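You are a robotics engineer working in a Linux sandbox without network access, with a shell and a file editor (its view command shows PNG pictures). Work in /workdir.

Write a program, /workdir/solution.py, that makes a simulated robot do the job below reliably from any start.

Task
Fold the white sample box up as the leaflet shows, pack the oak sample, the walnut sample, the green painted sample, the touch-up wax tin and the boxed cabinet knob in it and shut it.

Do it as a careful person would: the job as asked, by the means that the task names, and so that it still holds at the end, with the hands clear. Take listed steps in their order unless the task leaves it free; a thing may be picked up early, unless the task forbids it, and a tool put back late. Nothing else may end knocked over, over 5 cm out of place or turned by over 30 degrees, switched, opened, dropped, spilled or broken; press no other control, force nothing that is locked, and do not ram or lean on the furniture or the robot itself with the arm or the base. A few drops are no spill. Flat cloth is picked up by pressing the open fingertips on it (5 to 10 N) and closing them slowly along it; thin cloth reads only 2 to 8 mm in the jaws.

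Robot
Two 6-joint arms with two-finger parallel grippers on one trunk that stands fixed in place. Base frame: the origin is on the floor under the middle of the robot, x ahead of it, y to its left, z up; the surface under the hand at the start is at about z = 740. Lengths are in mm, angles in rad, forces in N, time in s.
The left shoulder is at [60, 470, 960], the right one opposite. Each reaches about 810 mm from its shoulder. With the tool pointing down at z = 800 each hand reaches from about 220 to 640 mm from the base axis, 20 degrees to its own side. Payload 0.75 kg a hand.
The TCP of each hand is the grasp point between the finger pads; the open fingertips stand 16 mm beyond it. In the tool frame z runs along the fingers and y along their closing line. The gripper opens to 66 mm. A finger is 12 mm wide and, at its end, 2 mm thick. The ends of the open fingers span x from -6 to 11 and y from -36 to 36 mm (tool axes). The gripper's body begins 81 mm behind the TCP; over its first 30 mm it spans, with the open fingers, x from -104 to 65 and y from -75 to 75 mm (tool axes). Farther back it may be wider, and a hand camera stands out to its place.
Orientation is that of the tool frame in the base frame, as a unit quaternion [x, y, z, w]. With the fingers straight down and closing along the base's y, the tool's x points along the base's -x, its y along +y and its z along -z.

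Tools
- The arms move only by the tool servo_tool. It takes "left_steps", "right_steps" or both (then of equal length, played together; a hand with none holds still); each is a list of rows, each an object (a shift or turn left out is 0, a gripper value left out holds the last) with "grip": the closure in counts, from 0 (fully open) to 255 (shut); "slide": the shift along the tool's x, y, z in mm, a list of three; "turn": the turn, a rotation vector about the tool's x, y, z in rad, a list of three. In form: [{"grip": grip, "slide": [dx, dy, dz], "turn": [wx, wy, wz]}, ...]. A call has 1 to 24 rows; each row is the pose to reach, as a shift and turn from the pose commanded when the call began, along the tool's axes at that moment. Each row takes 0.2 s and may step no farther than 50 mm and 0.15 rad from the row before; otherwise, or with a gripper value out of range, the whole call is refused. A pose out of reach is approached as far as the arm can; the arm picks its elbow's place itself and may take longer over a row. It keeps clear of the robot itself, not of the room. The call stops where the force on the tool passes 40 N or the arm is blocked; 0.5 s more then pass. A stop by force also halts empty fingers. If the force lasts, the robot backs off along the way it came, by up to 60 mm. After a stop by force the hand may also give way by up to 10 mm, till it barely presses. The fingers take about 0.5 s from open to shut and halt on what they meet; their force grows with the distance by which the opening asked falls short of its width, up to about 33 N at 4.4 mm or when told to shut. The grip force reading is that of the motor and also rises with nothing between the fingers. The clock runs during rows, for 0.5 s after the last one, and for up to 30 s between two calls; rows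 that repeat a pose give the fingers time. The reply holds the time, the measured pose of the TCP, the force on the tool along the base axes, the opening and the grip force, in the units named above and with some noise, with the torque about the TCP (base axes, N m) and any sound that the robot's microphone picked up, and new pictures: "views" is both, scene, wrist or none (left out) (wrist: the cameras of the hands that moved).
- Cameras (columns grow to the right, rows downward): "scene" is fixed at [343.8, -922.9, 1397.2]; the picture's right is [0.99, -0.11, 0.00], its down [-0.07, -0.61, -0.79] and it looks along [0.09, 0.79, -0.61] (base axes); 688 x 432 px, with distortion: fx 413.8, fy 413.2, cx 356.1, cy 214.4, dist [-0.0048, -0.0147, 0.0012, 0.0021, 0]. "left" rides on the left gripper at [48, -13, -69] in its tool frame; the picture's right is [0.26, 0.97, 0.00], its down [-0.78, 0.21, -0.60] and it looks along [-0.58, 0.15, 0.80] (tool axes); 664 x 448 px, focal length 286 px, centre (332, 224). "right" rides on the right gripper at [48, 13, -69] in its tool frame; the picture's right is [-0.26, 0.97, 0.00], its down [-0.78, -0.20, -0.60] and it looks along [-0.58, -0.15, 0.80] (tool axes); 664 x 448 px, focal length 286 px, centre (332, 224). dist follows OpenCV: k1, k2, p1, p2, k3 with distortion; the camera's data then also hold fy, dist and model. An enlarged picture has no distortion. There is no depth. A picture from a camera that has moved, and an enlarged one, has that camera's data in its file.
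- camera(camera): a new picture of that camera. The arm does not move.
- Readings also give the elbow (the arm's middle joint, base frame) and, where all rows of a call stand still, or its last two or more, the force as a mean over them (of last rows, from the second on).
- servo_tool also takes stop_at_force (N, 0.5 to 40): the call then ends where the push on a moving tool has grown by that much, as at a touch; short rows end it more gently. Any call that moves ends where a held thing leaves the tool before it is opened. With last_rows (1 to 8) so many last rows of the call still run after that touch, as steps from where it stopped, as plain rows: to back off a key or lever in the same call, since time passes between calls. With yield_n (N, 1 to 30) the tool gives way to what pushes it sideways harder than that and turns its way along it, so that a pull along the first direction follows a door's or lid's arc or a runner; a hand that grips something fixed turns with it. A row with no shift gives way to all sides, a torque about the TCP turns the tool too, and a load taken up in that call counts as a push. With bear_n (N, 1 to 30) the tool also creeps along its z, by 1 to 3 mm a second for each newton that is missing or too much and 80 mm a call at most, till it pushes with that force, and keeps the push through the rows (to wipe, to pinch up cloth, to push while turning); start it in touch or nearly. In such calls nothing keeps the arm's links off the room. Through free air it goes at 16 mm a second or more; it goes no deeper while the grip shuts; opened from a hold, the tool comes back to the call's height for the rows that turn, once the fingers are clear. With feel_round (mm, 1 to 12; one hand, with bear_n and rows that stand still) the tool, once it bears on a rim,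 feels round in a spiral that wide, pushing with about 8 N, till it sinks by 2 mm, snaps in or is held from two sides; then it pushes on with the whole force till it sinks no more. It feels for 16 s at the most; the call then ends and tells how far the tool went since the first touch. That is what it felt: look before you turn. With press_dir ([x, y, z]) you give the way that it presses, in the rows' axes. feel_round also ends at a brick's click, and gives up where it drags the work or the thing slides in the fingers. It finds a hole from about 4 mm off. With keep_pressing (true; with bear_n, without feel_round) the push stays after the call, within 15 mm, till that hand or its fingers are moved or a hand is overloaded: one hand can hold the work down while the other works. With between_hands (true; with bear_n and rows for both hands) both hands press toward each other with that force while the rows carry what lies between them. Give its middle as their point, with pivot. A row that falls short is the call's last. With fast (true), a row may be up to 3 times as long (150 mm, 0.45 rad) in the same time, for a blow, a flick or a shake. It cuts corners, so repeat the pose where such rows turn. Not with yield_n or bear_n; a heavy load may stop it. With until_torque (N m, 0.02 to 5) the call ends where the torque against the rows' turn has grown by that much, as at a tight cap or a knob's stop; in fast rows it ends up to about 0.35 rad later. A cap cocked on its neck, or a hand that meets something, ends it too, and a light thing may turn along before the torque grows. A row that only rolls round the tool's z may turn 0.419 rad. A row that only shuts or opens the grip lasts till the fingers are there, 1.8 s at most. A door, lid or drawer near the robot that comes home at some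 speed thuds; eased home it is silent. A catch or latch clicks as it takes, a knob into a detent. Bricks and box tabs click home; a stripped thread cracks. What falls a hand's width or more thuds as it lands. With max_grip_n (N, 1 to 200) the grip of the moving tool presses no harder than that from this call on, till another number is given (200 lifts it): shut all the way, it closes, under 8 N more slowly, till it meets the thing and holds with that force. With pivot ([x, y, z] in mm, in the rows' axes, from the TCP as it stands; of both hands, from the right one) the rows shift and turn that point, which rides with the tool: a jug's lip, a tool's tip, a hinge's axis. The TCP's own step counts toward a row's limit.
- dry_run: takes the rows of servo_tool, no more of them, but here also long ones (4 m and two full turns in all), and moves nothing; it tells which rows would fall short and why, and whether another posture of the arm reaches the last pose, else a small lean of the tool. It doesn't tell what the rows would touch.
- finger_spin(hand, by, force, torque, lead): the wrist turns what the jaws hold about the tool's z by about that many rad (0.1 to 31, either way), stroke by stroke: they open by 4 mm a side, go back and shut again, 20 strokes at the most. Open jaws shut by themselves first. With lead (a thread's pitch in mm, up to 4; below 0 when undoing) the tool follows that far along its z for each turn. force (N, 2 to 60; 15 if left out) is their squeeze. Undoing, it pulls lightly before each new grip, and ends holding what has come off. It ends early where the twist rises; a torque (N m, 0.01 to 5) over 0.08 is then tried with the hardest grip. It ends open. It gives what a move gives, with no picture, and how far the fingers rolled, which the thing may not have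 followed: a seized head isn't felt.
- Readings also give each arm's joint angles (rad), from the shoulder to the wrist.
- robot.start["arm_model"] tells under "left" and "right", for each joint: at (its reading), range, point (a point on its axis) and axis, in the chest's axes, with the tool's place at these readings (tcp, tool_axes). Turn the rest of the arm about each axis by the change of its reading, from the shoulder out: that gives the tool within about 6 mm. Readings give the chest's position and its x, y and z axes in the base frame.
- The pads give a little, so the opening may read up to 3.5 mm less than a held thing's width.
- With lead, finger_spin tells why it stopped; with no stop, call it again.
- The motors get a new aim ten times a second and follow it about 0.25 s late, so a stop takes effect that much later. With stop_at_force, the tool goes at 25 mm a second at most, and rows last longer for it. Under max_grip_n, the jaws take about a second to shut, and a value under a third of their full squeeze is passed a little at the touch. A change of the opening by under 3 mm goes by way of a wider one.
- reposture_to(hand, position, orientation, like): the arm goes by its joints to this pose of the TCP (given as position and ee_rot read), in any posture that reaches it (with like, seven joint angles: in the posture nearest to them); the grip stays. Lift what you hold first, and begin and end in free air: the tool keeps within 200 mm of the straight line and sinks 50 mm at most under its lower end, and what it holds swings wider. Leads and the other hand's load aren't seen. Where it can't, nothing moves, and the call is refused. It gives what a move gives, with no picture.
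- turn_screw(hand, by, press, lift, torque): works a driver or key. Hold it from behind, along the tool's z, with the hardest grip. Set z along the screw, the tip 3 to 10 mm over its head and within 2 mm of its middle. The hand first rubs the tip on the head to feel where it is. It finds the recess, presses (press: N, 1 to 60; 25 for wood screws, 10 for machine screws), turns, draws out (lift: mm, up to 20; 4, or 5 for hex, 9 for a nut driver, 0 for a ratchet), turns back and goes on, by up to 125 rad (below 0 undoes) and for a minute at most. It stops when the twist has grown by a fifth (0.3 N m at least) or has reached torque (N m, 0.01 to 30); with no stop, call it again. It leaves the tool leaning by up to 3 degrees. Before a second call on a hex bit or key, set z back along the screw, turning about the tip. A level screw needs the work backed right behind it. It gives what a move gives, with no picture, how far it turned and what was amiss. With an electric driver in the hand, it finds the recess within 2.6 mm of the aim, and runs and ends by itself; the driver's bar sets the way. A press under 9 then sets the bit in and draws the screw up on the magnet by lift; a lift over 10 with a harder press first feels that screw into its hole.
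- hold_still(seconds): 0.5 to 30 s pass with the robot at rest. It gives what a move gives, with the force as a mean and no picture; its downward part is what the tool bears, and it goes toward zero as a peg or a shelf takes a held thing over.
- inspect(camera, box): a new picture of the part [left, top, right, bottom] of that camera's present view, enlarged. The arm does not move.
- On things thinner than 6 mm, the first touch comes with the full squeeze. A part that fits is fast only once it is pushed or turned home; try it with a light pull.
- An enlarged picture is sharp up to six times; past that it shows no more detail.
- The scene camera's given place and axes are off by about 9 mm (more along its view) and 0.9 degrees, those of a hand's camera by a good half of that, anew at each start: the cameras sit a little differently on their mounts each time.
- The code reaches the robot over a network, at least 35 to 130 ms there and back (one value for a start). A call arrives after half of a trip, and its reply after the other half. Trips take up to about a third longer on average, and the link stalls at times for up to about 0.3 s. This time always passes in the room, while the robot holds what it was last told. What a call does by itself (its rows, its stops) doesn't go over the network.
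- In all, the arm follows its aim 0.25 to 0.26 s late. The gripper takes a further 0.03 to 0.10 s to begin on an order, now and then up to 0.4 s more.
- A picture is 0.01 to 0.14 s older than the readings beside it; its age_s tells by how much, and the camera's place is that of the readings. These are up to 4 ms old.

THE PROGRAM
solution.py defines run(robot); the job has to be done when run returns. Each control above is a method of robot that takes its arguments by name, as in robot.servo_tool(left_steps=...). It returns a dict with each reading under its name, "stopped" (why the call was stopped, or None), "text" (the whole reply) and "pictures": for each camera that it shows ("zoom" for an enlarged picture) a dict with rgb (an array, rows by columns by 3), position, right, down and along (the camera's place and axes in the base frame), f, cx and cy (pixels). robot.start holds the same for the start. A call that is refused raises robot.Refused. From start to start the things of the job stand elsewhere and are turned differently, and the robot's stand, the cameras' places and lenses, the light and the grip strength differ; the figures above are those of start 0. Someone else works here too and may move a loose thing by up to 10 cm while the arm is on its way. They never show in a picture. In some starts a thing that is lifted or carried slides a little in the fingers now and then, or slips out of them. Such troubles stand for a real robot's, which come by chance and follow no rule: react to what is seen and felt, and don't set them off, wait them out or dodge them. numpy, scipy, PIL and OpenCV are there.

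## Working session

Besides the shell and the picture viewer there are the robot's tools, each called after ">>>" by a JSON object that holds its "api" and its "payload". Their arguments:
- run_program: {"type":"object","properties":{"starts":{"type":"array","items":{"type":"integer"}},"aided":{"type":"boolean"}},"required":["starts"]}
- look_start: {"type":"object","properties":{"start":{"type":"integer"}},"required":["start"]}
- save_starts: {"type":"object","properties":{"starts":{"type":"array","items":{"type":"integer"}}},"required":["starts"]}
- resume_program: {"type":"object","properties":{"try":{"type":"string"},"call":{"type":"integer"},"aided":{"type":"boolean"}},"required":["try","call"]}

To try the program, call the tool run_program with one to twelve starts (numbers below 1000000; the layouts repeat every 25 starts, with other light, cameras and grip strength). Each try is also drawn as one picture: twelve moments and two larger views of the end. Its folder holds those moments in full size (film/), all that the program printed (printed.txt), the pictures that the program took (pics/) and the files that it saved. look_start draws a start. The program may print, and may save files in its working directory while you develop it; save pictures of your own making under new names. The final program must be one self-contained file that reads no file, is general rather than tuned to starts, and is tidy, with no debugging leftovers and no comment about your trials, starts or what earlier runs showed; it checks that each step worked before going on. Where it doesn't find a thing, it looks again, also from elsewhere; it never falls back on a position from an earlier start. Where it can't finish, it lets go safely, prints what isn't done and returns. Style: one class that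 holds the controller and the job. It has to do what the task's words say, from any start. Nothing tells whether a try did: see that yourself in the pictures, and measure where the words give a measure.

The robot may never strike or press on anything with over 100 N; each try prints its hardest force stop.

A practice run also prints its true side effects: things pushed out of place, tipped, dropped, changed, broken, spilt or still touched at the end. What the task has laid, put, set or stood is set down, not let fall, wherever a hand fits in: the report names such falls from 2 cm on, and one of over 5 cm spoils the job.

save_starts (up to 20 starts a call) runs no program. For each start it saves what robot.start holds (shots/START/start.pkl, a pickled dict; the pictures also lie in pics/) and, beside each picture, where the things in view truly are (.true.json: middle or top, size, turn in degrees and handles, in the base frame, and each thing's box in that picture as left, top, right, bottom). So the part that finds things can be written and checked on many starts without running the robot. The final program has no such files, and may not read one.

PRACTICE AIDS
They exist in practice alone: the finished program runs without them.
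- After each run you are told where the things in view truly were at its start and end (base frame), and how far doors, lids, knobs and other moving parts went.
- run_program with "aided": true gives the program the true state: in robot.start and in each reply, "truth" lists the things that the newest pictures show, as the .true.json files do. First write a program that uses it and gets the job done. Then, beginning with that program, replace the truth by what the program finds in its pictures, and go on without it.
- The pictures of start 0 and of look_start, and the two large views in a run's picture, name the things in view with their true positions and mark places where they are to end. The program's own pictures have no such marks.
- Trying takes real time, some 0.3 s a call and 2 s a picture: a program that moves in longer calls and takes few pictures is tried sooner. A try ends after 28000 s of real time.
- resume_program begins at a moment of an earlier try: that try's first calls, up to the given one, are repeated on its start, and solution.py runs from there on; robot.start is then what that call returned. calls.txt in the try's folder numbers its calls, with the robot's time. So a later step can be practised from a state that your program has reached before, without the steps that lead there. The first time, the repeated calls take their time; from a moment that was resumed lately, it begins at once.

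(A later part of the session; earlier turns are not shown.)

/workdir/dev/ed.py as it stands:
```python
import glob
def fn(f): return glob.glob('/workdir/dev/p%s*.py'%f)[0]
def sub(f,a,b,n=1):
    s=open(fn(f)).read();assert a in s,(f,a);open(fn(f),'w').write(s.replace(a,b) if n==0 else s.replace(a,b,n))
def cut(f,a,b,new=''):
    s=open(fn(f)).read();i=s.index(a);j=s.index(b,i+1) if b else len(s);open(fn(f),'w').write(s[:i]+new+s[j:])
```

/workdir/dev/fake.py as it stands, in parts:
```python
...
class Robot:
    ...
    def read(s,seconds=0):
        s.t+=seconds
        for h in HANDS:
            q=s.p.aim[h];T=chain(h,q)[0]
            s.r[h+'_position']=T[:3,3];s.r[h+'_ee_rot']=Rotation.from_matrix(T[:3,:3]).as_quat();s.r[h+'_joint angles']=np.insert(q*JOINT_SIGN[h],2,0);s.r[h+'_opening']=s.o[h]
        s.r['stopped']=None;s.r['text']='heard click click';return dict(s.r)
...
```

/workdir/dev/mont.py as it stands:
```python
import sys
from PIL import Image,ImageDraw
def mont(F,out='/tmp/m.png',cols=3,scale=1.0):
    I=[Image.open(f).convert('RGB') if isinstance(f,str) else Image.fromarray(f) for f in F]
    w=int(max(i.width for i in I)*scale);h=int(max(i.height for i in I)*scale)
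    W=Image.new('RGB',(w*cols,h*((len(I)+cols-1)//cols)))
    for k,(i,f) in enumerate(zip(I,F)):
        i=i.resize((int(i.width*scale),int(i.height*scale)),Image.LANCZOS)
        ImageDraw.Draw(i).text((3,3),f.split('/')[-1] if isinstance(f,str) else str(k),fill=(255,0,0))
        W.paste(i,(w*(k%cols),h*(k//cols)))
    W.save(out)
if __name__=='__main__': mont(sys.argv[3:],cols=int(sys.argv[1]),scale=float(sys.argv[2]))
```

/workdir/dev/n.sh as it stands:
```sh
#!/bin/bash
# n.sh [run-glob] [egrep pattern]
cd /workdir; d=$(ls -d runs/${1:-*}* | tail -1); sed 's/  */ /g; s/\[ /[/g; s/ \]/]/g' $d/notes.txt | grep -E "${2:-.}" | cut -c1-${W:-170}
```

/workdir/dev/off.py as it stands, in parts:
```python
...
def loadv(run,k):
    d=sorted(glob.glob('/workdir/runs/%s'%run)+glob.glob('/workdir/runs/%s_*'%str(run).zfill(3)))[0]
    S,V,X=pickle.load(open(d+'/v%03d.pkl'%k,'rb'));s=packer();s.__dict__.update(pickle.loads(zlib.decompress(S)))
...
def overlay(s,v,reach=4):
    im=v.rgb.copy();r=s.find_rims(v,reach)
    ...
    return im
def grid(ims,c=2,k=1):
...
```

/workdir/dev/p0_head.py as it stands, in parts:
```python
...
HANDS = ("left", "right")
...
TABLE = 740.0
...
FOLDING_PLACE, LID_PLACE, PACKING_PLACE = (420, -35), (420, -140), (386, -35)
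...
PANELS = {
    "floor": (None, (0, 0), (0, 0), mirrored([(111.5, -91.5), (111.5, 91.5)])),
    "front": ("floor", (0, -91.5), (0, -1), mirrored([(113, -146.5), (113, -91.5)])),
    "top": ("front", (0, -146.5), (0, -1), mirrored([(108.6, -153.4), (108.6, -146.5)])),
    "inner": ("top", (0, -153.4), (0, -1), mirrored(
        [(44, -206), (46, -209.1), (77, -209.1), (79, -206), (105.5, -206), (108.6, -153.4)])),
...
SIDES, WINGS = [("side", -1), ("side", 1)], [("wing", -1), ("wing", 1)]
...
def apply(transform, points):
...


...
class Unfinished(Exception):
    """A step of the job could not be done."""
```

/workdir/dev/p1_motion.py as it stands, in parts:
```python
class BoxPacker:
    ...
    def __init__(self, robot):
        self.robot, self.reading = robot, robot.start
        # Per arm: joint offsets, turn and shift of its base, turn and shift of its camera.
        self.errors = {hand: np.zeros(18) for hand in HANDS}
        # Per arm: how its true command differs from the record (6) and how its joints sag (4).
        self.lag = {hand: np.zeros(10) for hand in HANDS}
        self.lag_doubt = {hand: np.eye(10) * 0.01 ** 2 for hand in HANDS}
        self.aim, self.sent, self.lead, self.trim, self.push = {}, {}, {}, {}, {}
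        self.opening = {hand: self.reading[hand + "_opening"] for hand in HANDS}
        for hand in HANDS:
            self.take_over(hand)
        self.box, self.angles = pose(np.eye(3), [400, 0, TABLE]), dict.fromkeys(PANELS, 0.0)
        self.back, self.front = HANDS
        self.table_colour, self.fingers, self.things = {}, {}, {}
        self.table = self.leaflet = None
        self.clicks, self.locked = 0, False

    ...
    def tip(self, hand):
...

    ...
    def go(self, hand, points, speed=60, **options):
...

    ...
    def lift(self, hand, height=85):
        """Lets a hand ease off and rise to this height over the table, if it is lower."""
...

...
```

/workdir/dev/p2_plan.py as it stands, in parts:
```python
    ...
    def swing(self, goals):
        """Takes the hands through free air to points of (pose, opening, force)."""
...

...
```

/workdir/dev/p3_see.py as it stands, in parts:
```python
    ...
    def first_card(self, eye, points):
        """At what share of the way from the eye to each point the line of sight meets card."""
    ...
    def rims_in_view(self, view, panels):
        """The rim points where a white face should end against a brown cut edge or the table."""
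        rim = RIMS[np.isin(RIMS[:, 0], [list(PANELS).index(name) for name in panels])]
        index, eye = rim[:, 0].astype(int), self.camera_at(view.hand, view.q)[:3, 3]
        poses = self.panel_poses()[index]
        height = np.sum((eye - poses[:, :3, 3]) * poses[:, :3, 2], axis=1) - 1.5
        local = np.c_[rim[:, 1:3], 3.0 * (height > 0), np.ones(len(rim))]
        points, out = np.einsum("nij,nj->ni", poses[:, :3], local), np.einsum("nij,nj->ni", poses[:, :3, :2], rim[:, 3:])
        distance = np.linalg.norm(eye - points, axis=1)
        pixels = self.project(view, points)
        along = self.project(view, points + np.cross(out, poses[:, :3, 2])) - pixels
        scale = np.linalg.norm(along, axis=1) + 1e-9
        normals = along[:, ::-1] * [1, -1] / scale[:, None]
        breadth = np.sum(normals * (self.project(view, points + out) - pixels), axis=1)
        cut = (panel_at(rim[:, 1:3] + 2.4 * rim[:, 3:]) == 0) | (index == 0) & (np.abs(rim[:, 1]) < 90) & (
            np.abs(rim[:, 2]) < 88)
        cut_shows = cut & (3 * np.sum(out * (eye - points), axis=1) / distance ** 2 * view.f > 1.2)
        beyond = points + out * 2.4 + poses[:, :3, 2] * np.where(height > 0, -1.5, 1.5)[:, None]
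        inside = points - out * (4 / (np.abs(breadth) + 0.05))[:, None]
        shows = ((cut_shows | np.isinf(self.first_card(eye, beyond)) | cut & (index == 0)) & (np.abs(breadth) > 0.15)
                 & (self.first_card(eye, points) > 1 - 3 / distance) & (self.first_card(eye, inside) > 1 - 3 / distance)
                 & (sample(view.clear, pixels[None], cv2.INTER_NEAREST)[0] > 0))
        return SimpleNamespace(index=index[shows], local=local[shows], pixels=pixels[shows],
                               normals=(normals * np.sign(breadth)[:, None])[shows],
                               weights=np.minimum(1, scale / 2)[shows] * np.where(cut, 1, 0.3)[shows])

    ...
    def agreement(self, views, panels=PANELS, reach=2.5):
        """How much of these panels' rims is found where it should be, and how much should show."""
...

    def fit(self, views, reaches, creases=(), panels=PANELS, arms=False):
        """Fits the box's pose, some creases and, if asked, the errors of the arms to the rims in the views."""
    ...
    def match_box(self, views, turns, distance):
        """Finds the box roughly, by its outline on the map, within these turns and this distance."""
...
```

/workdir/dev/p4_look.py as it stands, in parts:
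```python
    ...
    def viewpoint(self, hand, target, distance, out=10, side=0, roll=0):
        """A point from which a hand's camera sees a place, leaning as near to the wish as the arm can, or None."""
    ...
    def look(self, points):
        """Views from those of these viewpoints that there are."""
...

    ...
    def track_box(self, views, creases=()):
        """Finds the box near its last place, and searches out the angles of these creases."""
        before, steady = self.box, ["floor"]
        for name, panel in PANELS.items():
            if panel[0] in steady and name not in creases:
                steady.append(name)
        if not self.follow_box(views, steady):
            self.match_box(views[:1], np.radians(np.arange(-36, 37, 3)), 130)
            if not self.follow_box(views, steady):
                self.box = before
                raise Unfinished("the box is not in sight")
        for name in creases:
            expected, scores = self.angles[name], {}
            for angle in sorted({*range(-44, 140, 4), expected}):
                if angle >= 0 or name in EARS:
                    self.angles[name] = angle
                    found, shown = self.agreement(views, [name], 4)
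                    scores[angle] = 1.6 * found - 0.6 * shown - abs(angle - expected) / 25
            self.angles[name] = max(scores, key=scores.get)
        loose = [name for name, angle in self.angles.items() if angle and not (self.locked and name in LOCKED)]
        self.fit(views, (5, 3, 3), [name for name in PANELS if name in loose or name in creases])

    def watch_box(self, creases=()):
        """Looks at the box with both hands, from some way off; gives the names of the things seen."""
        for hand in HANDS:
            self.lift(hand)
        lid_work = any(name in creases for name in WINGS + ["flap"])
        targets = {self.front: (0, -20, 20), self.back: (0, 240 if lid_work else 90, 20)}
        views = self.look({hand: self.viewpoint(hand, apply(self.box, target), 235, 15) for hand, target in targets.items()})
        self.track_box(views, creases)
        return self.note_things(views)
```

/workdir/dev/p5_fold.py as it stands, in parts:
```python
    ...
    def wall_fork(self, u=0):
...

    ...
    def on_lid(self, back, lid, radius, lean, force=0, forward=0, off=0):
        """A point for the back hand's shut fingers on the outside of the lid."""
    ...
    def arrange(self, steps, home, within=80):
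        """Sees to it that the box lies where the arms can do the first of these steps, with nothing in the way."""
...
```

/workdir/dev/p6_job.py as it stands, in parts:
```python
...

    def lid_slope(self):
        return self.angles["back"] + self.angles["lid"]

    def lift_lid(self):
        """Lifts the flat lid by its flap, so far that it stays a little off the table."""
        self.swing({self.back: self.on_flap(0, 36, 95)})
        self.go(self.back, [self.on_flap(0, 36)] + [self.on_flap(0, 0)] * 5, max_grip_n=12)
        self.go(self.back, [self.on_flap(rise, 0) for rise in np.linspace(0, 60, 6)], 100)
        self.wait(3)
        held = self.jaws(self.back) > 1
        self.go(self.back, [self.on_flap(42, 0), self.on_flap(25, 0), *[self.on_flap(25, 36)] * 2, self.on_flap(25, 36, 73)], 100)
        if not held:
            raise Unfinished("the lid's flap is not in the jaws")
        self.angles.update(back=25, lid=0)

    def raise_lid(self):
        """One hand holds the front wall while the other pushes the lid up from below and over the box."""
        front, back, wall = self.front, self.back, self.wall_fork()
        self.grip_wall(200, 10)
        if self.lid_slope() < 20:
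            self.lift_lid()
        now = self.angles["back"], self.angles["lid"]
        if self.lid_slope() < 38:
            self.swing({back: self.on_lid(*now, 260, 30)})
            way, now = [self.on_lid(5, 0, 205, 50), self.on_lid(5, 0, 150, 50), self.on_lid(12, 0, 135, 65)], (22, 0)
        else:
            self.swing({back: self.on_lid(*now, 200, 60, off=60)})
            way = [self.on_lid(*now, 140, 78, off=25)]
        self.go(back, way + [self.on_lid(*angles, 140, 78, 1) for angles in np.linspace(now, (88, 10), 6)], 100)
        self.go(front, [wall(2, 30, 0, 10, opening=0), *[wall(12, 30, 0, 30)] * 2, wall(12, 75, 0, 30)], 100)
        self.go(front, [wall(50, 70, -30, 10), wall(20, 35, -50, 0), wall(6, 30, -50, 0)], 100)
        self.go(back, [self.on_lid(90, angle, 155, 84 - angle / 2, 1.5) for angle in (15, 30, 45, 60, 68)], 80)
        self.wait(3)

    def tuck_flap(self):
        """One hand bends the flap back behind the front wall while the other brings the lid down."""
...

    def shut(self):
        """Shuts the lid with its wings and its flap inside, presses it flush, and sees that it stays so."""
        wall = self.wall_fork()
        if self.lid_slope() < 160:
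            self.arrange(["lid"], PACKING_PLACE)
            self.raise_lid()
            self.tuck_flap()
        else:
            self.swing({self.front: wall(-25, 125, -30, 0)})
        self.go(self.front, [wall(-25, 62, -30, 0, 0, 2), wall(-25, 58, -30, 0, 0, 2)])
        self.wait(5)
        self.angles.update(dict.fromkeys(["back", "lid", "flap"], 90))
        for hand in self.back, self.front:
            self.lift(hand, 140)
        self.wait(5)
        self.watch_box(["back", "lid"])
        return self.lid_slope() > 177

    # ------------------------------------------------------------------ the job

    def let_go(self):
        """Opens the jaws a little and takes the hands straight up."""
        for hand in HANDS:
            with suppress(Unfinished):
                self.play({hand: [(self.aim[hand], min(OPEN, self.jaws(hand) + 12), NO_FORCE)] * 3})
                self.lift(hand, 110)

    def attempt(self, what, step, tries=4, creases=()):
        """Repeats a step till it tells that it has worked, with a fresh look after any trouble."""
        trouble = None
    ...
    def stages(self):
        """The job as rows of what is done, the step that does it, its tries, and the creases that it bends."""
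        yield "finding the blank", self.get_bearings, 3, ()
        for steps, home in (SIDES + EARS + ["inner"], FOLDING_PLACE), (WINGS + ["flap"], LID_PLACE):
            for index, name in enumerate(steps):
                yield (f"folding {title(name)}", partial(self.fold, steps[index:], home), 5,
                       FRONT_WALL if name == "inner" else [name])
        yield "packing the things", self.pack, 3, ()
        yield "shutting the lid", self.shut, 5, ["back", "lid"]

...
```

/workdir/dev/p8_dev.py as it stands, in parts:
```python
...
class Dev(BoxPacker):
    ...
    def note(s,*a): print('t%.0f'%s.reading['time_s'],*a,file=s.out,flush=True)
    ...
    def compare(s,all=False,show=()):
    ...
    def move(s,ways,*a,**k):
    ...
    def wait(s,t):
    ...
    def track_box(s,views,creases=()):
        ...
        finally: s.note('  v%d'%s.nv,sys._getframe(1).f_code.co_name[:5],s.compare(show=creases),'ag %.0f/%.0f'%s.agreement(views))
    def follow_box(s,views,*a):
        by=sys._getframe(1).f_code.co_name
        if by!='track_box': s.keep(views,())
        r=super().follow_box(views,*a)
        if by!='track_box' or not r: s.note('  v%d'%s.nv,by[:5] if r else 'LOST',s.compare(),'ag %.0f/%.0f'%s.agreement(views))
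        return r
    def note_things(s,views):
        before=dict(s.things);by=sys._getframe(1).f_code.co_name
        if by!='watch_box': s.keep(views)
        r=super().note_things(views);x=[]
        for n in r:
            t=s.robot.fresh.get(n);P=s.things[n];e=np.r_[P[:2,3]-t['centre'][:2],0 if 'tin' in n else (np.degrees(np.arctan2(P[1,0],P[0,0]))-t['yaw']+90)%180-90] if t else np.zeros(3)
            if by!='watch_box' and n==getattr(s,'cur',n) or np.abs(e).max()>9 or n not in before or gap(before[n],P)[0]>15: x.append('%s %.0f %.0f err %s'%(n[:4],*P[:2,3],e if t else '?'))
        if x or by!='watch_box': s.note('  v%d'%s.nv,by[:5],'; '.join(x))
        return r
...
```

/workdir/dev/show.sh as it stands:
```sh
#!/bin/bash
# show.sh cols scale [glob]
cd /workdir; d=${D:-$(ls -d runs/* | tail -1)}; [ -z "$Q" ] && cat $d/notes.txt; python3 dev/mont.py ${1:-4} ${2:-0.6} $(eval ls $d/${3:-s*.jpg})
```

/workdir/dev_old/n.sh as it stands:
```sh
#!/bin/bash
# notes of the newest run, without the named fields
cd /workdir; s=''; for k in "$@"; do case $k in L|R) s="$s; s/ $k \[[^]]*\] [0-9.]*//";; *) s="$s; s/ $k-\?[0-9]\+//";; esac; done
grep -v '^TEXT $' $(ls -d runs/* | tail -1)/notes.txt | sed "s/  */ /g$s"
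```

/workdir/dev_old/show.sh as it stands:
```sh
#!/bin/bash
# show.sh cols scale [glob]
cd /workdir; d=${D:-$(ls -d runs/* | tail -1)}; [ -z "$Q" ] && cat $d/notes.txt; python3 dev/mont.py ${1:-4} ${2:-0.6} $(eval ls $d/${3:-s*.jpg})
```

>>> {"api": "resume_program", "payload": {"try": "071_start13", "call": 408, "aided": true}}

```text
start 13: the program ran to its end; ended at 883 s after 40 calls; force stops 0; side effects: none; picture: runs/072_start13/film.png
truly, at the start (base frame, mm): white sample box middle [402.0, -26.0, 741.0], turned 0.0 degrees; oak sample middle [318.0, -321.0, 749.0], turned 34.0 degrees; white sample box inside top [402.0, -24.0, 743.0], turned 0.0 degrees; walnut sample middle [674.0, -273.0, 749.0], turned -25.0 degrees; green painted sample middle [477.0, -297.0, 749.0], turned 20.0 degrees; touch-up wax tin middle [464.0, 543.0, 750.0], turned -27.0 degrees; boxed cabinet knob middle [399.0, 433.0, 752.0], turned 70.0 degrees; white sample box left front ear middle [263.0, -143.0, 741.0], turned to -0.0 degrees (shut 90.0, open 0.0); white sample box front wall middle [402.0, -145.0, 741.0], turned to -0.0 degrees (shut 90.0, open 0.0); white sample box wall top middle [402.0, -176.0, 741.0], turned to -0.0 degrees (shut 90.0, open 0.0); white sample box lid middle [402.0, 208.0, 741.0], turned to 0.0 degrees (shut 90.0, open 0.0); white sample box inner wall middle [402.0, -206.0, 741.0], turned to -0.0 degrees (shut 90.0, open 0.0); white sample box left lid wing middle [274.0, 211.0, 741.0], turned to 0.0 degrees (shut 90.0, open 0.0); white sample box left side middle [263.0, -26.0, 741.0], turned to 0.0 degrees (shut 90.0, open 0.0); white sample box back wall middle [402.0, 94.0, 741.0], turned to -0.0 degrees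 (shut 90.0, open 0.0); white sample box lid flap middle [402.0, 317.0, 741.0], turned to 0.0 degrees (shut 90.0, open 0.0)
truly, at the end (base frame, mm): white sample box middle [389.0, -38.0, 741.0], turned 0.0 degrees; white sample box wall top middle [390.0, -127.0, 797.0], turned to 83.8 degrees (shut 90.0, open 0.0); white sample box left front ear middle [307.0, -127.0, 769.0], turned to 89.6 degrees (shut 90.0, open 0.0); white sample box inner wall middle [390.0, -123.0, 770.0], turned to 95.5 degrees (shut 90.0, open 0.0); white sample box front wall middle [390.0, -130.0, 769.0], turned to 89.5 degrees (shut 90.0, open 0.0); white sample box lid flap middle [390.0, -119.0, 769.0], turned to 86.3 degrees (shut 90.0, open 0.0); white sample box lid middle [389.0, -31.0, 794.0], turned to 93.5 degrees (shut 90.0, open 0.0); white sample box left back ear middle [307.0, 50.0, 769.0], turned to 89.7 degrees (shut 90.0, open 0.0); white sample box left lid wing middle [285.0, -34.0, 773.0], turned to 96.0 degrees (shut 90.0, open 0.0); white sample box back wall middle [389.0, 54.0, 769.0], turned to 87.8 degrees (shut 90.0, open 0.0); white sample box left side middle [278.0, -38.0, 769.0], turned to 89.5 degrees (shut 90.0, open 0.0); white sample box right lid wing middle [493.0, -34.0, 773.0], turned to 100.2 degrees (shut 90.0, open 0.0); white sample box right side middle [501.0, -38.0, 769.0], turned to 89.5 degrees (shut 90.0, open 0.0)
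truly, parts that move: white sample box left front ear turns from 90 (shut) to 0 (open) degrees: -0 at the start, -0 to 89.6 on the way, 89.6 at the end; white sample box front wall turns from 90 (shut) to 0 (open) degrees: -0 at the start, -0 to 90.4 on the way, 89.5 at the end; white sample box wall top turns from 90 (shut) to 0 (open) degrees: -0 at the start, -0 to 84 on the way, 83.8 at the end; white sample box lid turns from 90 (shut) to 0 (open) degrees: 0 at the start, -0.1 to 93.5 on the way, 93.5 at the end; white sample box inner wall turns from 90 (shut) to 0 (open) degrees: -0 at the start, -0 to 99.5 on the way, 95.5 at the end; white sample box left lid wing turns from 90 (shut) to 0 (open) degrees: 0 at the start, 0 to 165.1 on the way, 96 at the end; white sample box left side turns from 90 (shut) to 0 (open) degrees: 0 at the start, 0 to 90.5 on the way, 89.5 at the end; white sample box back wall turns from 90 (shut) to 0 (open) degrees: -0 at the start, -0.1 to 87.8 on the way, 87.8 at the end
```

```bash
cd /workdir; W=300 dev/n.sh; cat $(ls -d runs/*|tail -1)/printed.txt; Q=1 dev/show.sh 4 0.7
```

```text
t805 > shutting the lid #26
t810 v66 confi box 393 -39 0.0 err 2.5 -1.5 0.0 LBE97/80 ag 12/13
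t828 #27 lift_lid box 393 -39 0.0 err 3.0 -0.4 -0.0 tilt3 LID0/37 FLAP60/47
t851 #28 raise_lid box 393 -39 0.0 err 2.8 0.3 0.0 LID0/67 FLAP60/55
t852 #29 tuck_flap box 393 -39 0.0 err 3.4 -1.1 -0.2 LBE97/89 BW25/85 LID0/68 FLAP60/55
t852 (array([-6. , 40.4, 89.3]), 0.0) (array([2. , -97.1, 29.]), 0.0)
t855 #30 tuck_flap box 393 -39 0.0 err 3.4 -1.1 -0.2 LBE97/89 BW25/85 LID0/68 FLAP60/55
t855 (array([-5.9, 41.9, 88.2]), 0.0) (array([-0.1, -102.7, 145.8]), 0.0)
t861 #31 tuck_flap box 393 -39 0.0 err 3.0 -1.1 -0.2 LBE97/90 BW25/88 LID0/90 FLAP60/90
t861 (array([-4.8, 33.3, 65.2]), 0.0) (array([-1.4, -109.1, 74.]), 0.0)
t863 #32 tuck_flap box 393 -39 0.0 err 3.0 -1.1 -0.2 LBE97/90 BW25/88 LID0/91 FLAP60/89
t863 (array([-4.9, 33.2, 64.1]), 0.0) (array([-2.4, -66. , 111.]), 0.0)
t870 #33 shut box 393 -39 0.0 err 3.0 -1.1 -0.2 LBE97/90 BW25/88 LID0/93 FLAP60/87
t879 #34 shut box 393 -39 0.0 err 3.4 -1.1 -0.2 LBE97/90
t883 v67 LOST box 393 -39 0.0 err 3.4 -1.1 -0.2 LBE97/90 ag 14/39
t883 v67 LOST box 388 -36 0.0 err -1.3 2.3 -0.2 LBE97/90 ag 15/44
t883 v67 watch box 393 -39 0.0 err 3.4 -1.1 -0.2 LBE97/90 BW90/88 LID90/94 ag 14/39
t883 !! shutting the lid the box is not in sight
t883 #35 trouble box 393 -39 0.0 err 3.4 -1.1 -0.2 LBE97/90
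```

View /tmp/m.png

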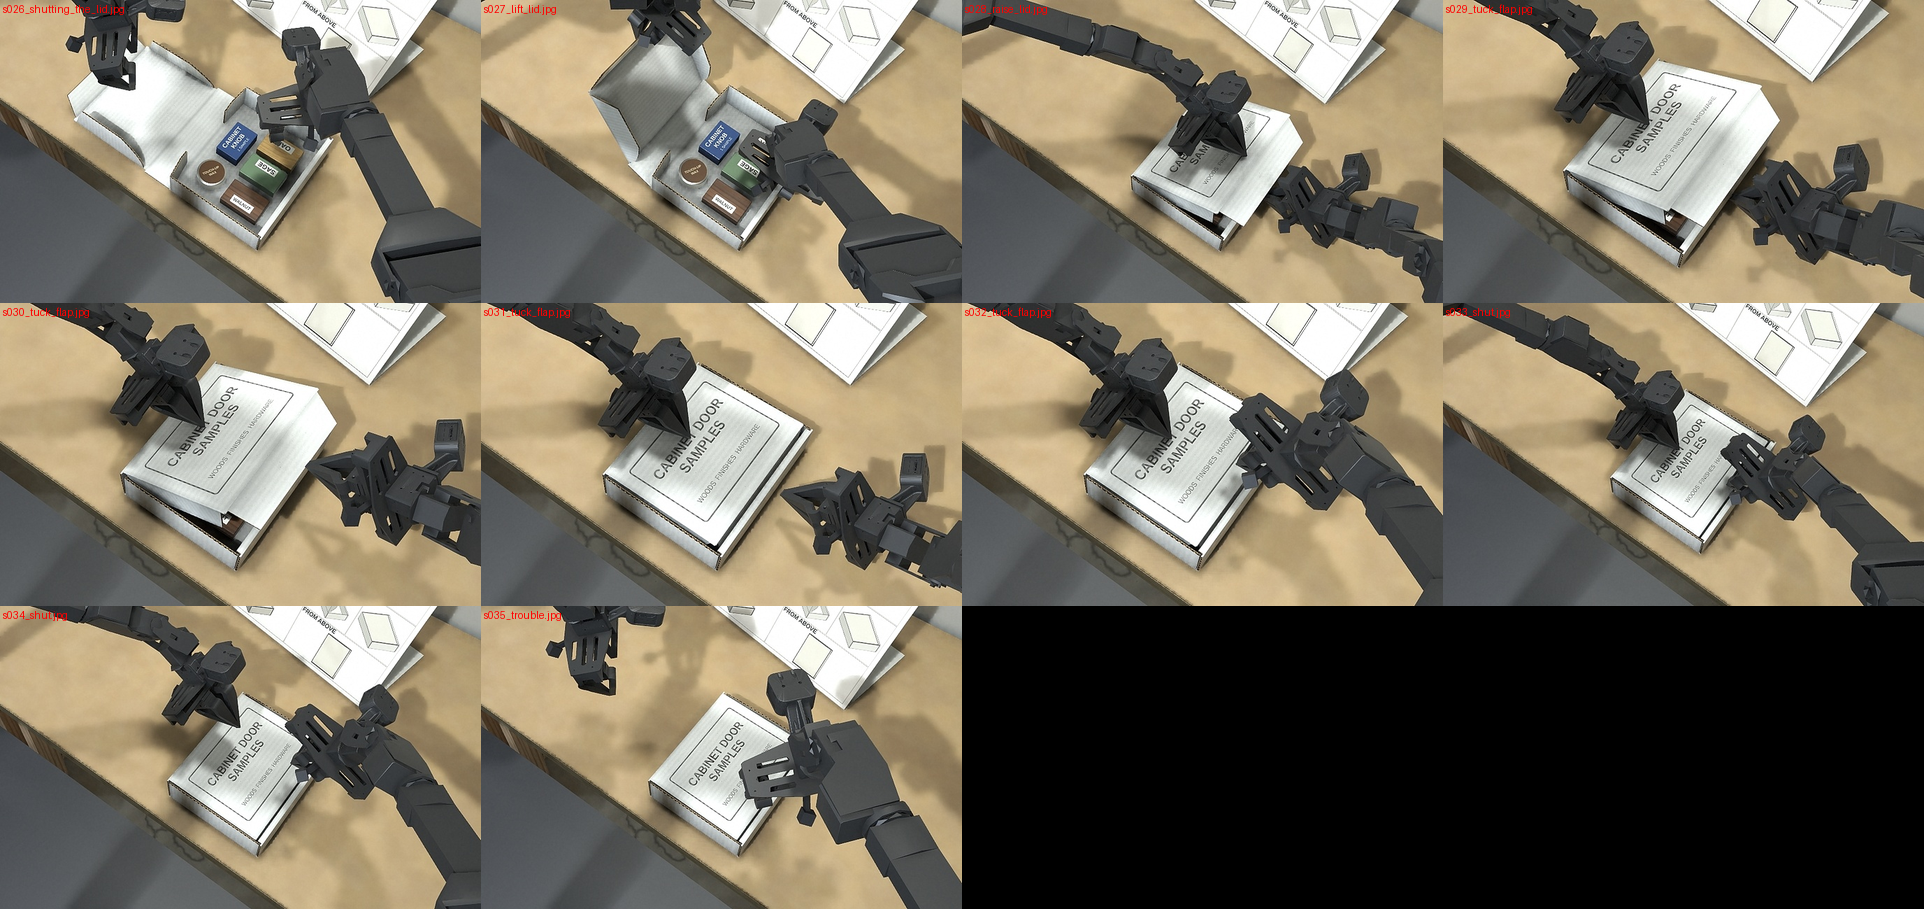

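```bash
cd /workdir; cat > /tmp/t.py <<'E'
exec(open('/workdir/dev/off.py').read())
s,V,X=loadv(72,67);s2,V2,X=loadv(71,66);s2.track_box(V2,['back','lid'])
grid([overlay(s,v) for v in V]+[overlay(s2,v) for v in V2],2,1.1)
E
python3 /tmp/t.py
```

```text
(no output)
```

View /tmp/m.png

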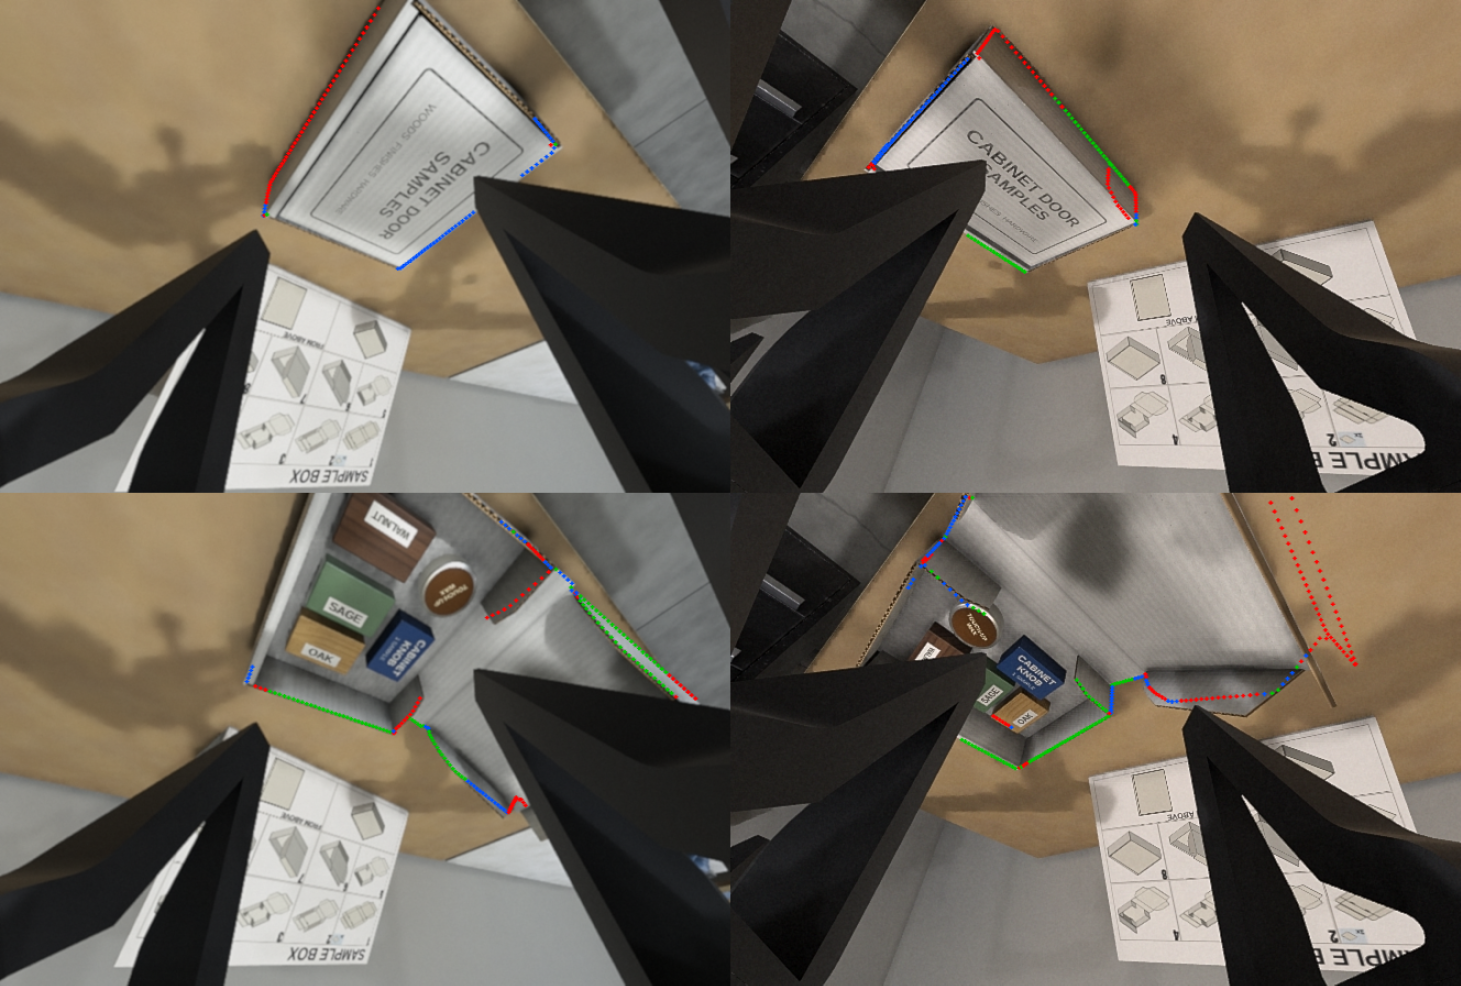

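```bash
cd /workdir/dev; python3 - <<'E'
exec(open('/workdir/dev/ed.py').read())
sub(3,'''        shows = ((cut_shows | np.isinf(self.first_card(eye, beyond)) | cut & (index == 0)) & (np.abs(breadth) > 0.15)
''','''        stands_out = np.where(height > 0, cut_shows | np.isinf(self.first_card(eye, beyond)) | cut & (index == 0),
                              poses[:, 2, 2] < -0.3)
        shows = (stands_out & (np.abs(breadth) > 0.15)
''')
sub(3,'"""The rim points where a white face should end against a brown cut edge or the table."""','"""The rim points where a white face should end against a brown cut edge, a shaded outer face or the table."""')
cut(4,'    def follow_box','        for name in creases:\n            expected','''    def steady_panels(self, creases=()):
        """The panels that hang neither on these creases nor on a lid that swings free."""
        steady = ["floor"]
        for name, panel in PANELS.items():
            if panel[0] in steady and name not in creases and not (name == "back" and self.lid_up):
                steady.append(name)
        return steady

    def follow_box(self, views, creases=()):
        """Fits the box's pose to the views, and keeps the result if most of its rims are found."""
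        before, panels = self.box, self.steady_panels(creases)
        self.fit(views, (25, 25, 12, 6, 3), panels=panels)
        found, shown = self.agreement(views, panels)
        if found < 0.6 * shown + 3:
            self.box = before
        return self.box is not before

    def track_box(self, views, creases=()):
        """Finds the box near its last place, and searches out the angles of these creases."""
        before = self.box
        if not self.follow_box(views, creases):
            self.match_box(views[:1], np.radians(np.arange(-36, 37, 3)), 130)
            if not self.follow_box(views, creases):
                self.box = before
                raise Unfinished("the box is not in sight")
''')
sub(4,'if name in loose or name in creases])','if name in loose or name in creases], self.steady_panels())')
cut(4,'    def watch_box',None,'''    def view_box(self, rear=90):
        """Views of the box from both hands, some way off; the back hand aims so far behind its middle."""
        for hand in HANDS:
            self.lift(hand)
        views = self.look({hand: self.viewpoint(hand, apply(self.box, (0, v, 20)), 235, 15)
                           for hand, v in ((self.front, -20), (self.back, rear))})
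        if not views:
            raise Unfinished("the box is out of the cameras' reach")
        return views

    def watch_box(self, creases=()):
        """Looks where the box is and how these creases stand; gives the names of the things seen."""
        views = self.view_box(240 if any(name in creases for name in WINGS + ["flap"]) else 90)
        self.track_box(views, creases)
        return self.note_things(views)
''')
sub(1,'self.clicks, self.locked = 0, False','self.clicks, self.locked, self.lid_up = 0, False, False')
cut(6,'    def lid_slope','    def lift_lid')
sub(6,'''        self.angles.update(back=25, lid=0)
''','''        self.angles["back"], self.lid_up = 25, True
''')
cut(6,'        if self.lid_slope() < 20:','        self.go(front, [wall(2, 30, 0, 10, opening=0), *','''        if not self.lid_up:
            self.lift_lid()
        self.swing({back: self.on_lid(25, 0, 260, 30)})
        self.angles.update(back=50, lid=40)
        self.go(back, [self.on_lid(5, 0, 205, 50), self.on_lid(5, 0, 150, 50), self.on_lid(12, 0, 135, 65)]
                + [self.on_lid(*angles, 140, 78, 1) for angles in np.linspace((22, 0), (88, 10), 6)], 100)
''')
cut(6,'    def shut(self)','    # ------------------------------------------------------------------ the job','''    def shut(self):
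        """Shuts the lid with its wings and its flap inside, presses it flush, and sees that it stays so."""
        front, back, wall = self.front, self.back, self.wall_fork()
        self.arrange(["lid"], PACKING_PLACE)
        self.raise_lid()
        self.tuck_flap()
        self.go(front, [wall(-25, 62, -30, 0, 0, 2), wall(-25, 59, -30, 0, 0, 2)])
        self.wait(4)
        flush = self.tip(front)[2, 3] < TABLE + 65
        self.move({front: [wall(-25, 75, -30, 0), wall(60, 130, -30, 0)],
                   back: [self.on_lid(90, 90, 55, 45, off=25), self.on_lid(90, 90, -130, 45, off=80)]}, 100)
        self.wait(5)
        return flush and self.looks_shut()

    def looks_shut(self):
        """Tells whether the lid, left to itself, lies level on the box."""
        sprung = dict(self.angles)
        for rear in (40, 120):
            views = self.view_box(rear)
            self.angles, self.lid_up = {**sprung, "back": 88, "lid": 92, "flap": 88}, False
            if self.follow_box(views):
                self.fit(views, (8, 5, 3), ["lid"])
                found, shown = self.agreement(views, ["lid"], 4)
                if found > 0.6 * shown and self.angles["lid"] > 88:
                    return True
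            self.angles, self.lid_up = dict(sprung), True
        return False

''')
sub(6,'self.shut, 5, ["back", "lid"]','self.shut, 5, ()')
sub(8,'''    def note_things(s,views):''','''    def looks_shut(s):
        r=super().looks_shut();s.note('  shut?',r,s.compare(show=['back','lid','flap']));return r
    def note_things(s,views):''')
E
cat > /tmp/t.py <<'E'
exec(open('/workdir/dev/off.py').read())
s,V,X=loadv(72,67);s.angles.update(back=88,lid=92,flap=88);print(s.follow_box(V),s.agreement(V),s.box[:2,3]);s.fit(V,(8,5,3),['lid']);print(s.agreement(V,['lid'],4),s.angles['lid'])
grid([overlay(s,v) for v in V],2,1.1)
s,V,X=loadv(71,66);s.lid_up=True;s.track_box(V);print(s.box[:2,3],s.agreement(V,s.steady_panels()))
s.lid_up=False;s.angles.update(back=88,lid=92,flap=88);print(s.follow_box(V),s.agreement(V),s.agreement(V,['lid'],4))
for r,k in((68,8),(68,19),(70,23),(70,25),(70,27),(70,29),(71,39),(71,44),(71,47),(71,64)):
    s,V,X=loadv(r,k);s.track_box(V,X[0]);print(k,[round(s.angles[n]) for n in X[0]],'%.0f/%.0f'%s.agreement(V),end='; ')
E
python3 /tmp/t.py
```

```text
False (np.float64(26.67998154573586), np.float64(64.13794711121326)) [392.69 -39.48]
(np.float64(28.924220173389028), np.float64(38.24386790773515)) 93.21010826189519Traceback (most recent call last):
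  File "/tmp/t.py", line 4, in <module>
    s,V,X=loadv(71,66);s.lid_up=True;s.track_box(V);print(s.box[:2,3],s.agreement(V,s.steady_panels()))
                                     ~~~~~~~~~~~^^^
  File "<string>", line 969, in track_box
Unfinished: the box is not in sight
```

View /tmp/m.png

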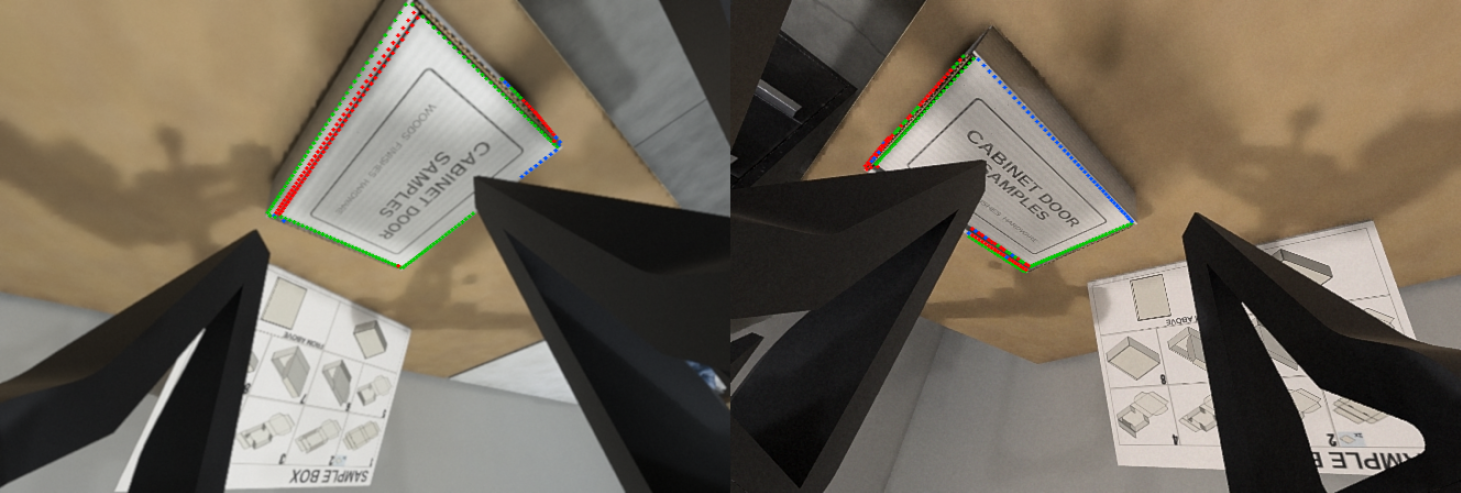

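```bash
cd /workdir/dev; ls; wc -l p*.py; cat mk.sh; cat n.sh; cat off.py; cat ed.py
```

```text
blankposes.pkl
cal0.pkl
ed.py
fa.sh
fake.py
items.pkl
kin.py
lib0.py
mk.sh
mont.py
n.sh
off.py
p0_head.py
p1_motion.py
p2_plan.py
p3_see.py
p4_look.py
p5_fold.py
p6_job.py
p8_dev.py
show.sh
vis0.py
  323 p0_head.py
  198 p1_motion.py
  116 p2_plan.py
  180 p3_see.py
  178 p4_look.py
  338 p5_fold.py
  309 p6_job.py
  119 p8_dev.py
 1761 total
#!/bin/bash
# dev build: parts + experiment on stdin;  mk.sh [run-glob snap-number] embeds the saved state
cd /workdir; cat dev/p[0-8]*.py > solution.py
python3 - "$@" <<'P' >> solution.py
import sys,glob,pickle,zlib
if len(sys.argv)>2:
    d=sorted(glob.glob('runs/%s'%sys.argv[1])+glob.glob('runs/%s_*'%sys.argv[1].zfill(3)))[0];S=pickle.load(open(d+'/states.pkl','rb'))[int(sys.argv[2])]
    print('STATE=%r'%S);print('resume',d,'call',pickle.loads(zlib.decompress(S))['calls'],file=sys.stderr)
else: print('STATE=None')
P
cat >> solution.py; python3 -c "import ast;ast.parse(open('solution.py').read())"
#!/bin/bash
# n.sh [run-glob] [egrep pattern]
cd /workdir; d=$(ls -d runs/${1:-*}* | tail -1); sed 's/  */ /g; s/\[ /[/g; s/ \]/]/g' $d/notes.txt | grep -E "${2:-.}" | cut -c1-${W:-170}
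# offline helpers
import pickle,glob,sys,os,time
sys.path.insert(0,'/workdir/dev');from mont import mont
os.makedirs('/tmp/fk',exist_ok=True);os.chdir('/tmp/fk');STATE=None
exec(''.join(open(f).read() for f in sorted(glob.glob('/workdir/dev/p[0-8]*.py'))))
np.set_printoptions(precision=2)
BP=pickle.load(open('/workdir/dev/blankposes.pkl','rb'));IT=pickle.load(open('/workdir/dev/items.pkl','rb'))
def packer():
    class R: start=pickle.load(open('/workdir/shots/13/start.pkl','rb'));Refused=0
    return BoxPacker(R)
PAL=np.uint8([(0,0,0),(150,120,80),(255,255,255),(255,255,0),(200,0,0),(0,200,0),(0,0,255)])
def loadv(run,k):
    d=sorted(glob.glob('/workdir/runs/%s'%run)+glob.glob('/workdir/runs/%s_*'%str(run).zfill(3)))[0]
    S,V,X=pickle.load(open(d+'/v%03d.pkl'%k,'rb'));s=packer();s.__dict__.update(pickle.loads(zlib.decompress(S)))
    return s,[SimpleNamespace(**{**v,'rgb':cv2.imdecode(v['rgb'],1)}) for v in V],X
def overlay(s,v,reach=4):
    im=v.rgb.copy();r=s.find_rims(v,reach)
    for p,f,o in zip(r.pixels,r.found,r.offsets): cv2.circle(im,np.int32(p*4),5,(255,0,0) if not f else (0,200,0) if abs(o)<1 else (0,80,255),-1,cv2.LINE_AA,2)
    return im
def grid(ims,c=2,k=1):
    ims=list(ims);ims+=[ims[0]*0]*(-len(ims)%c)
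    cv2.imwrite('/tmp/m.png',cv2.resize(np.vstack([np.hstack(ims[i:i+c]) for i in range(0,len(ims),c)])[...,::-1],None,fx=k,fy=k,interpolation=cv2.INTER_AREA))
import glob
def fn(f): return glob.glob('/workdir/dev/p%s*.py'%f)[0]
def sub(f,a,b,n=1):
    s=open(fn(f)).read();assert a in s,(f,a);open(fn(f),'w').write(s.replace(a,b) if n==0 else s.replace(a,b,n))
def cut(f,a,b,new=''):
    s=open(fn(f)).read();i=s.index(a);j=s.index(b,i+1) if b else len(s);open(fn(f),'w').write(s[:i]+new+s[j:])
```

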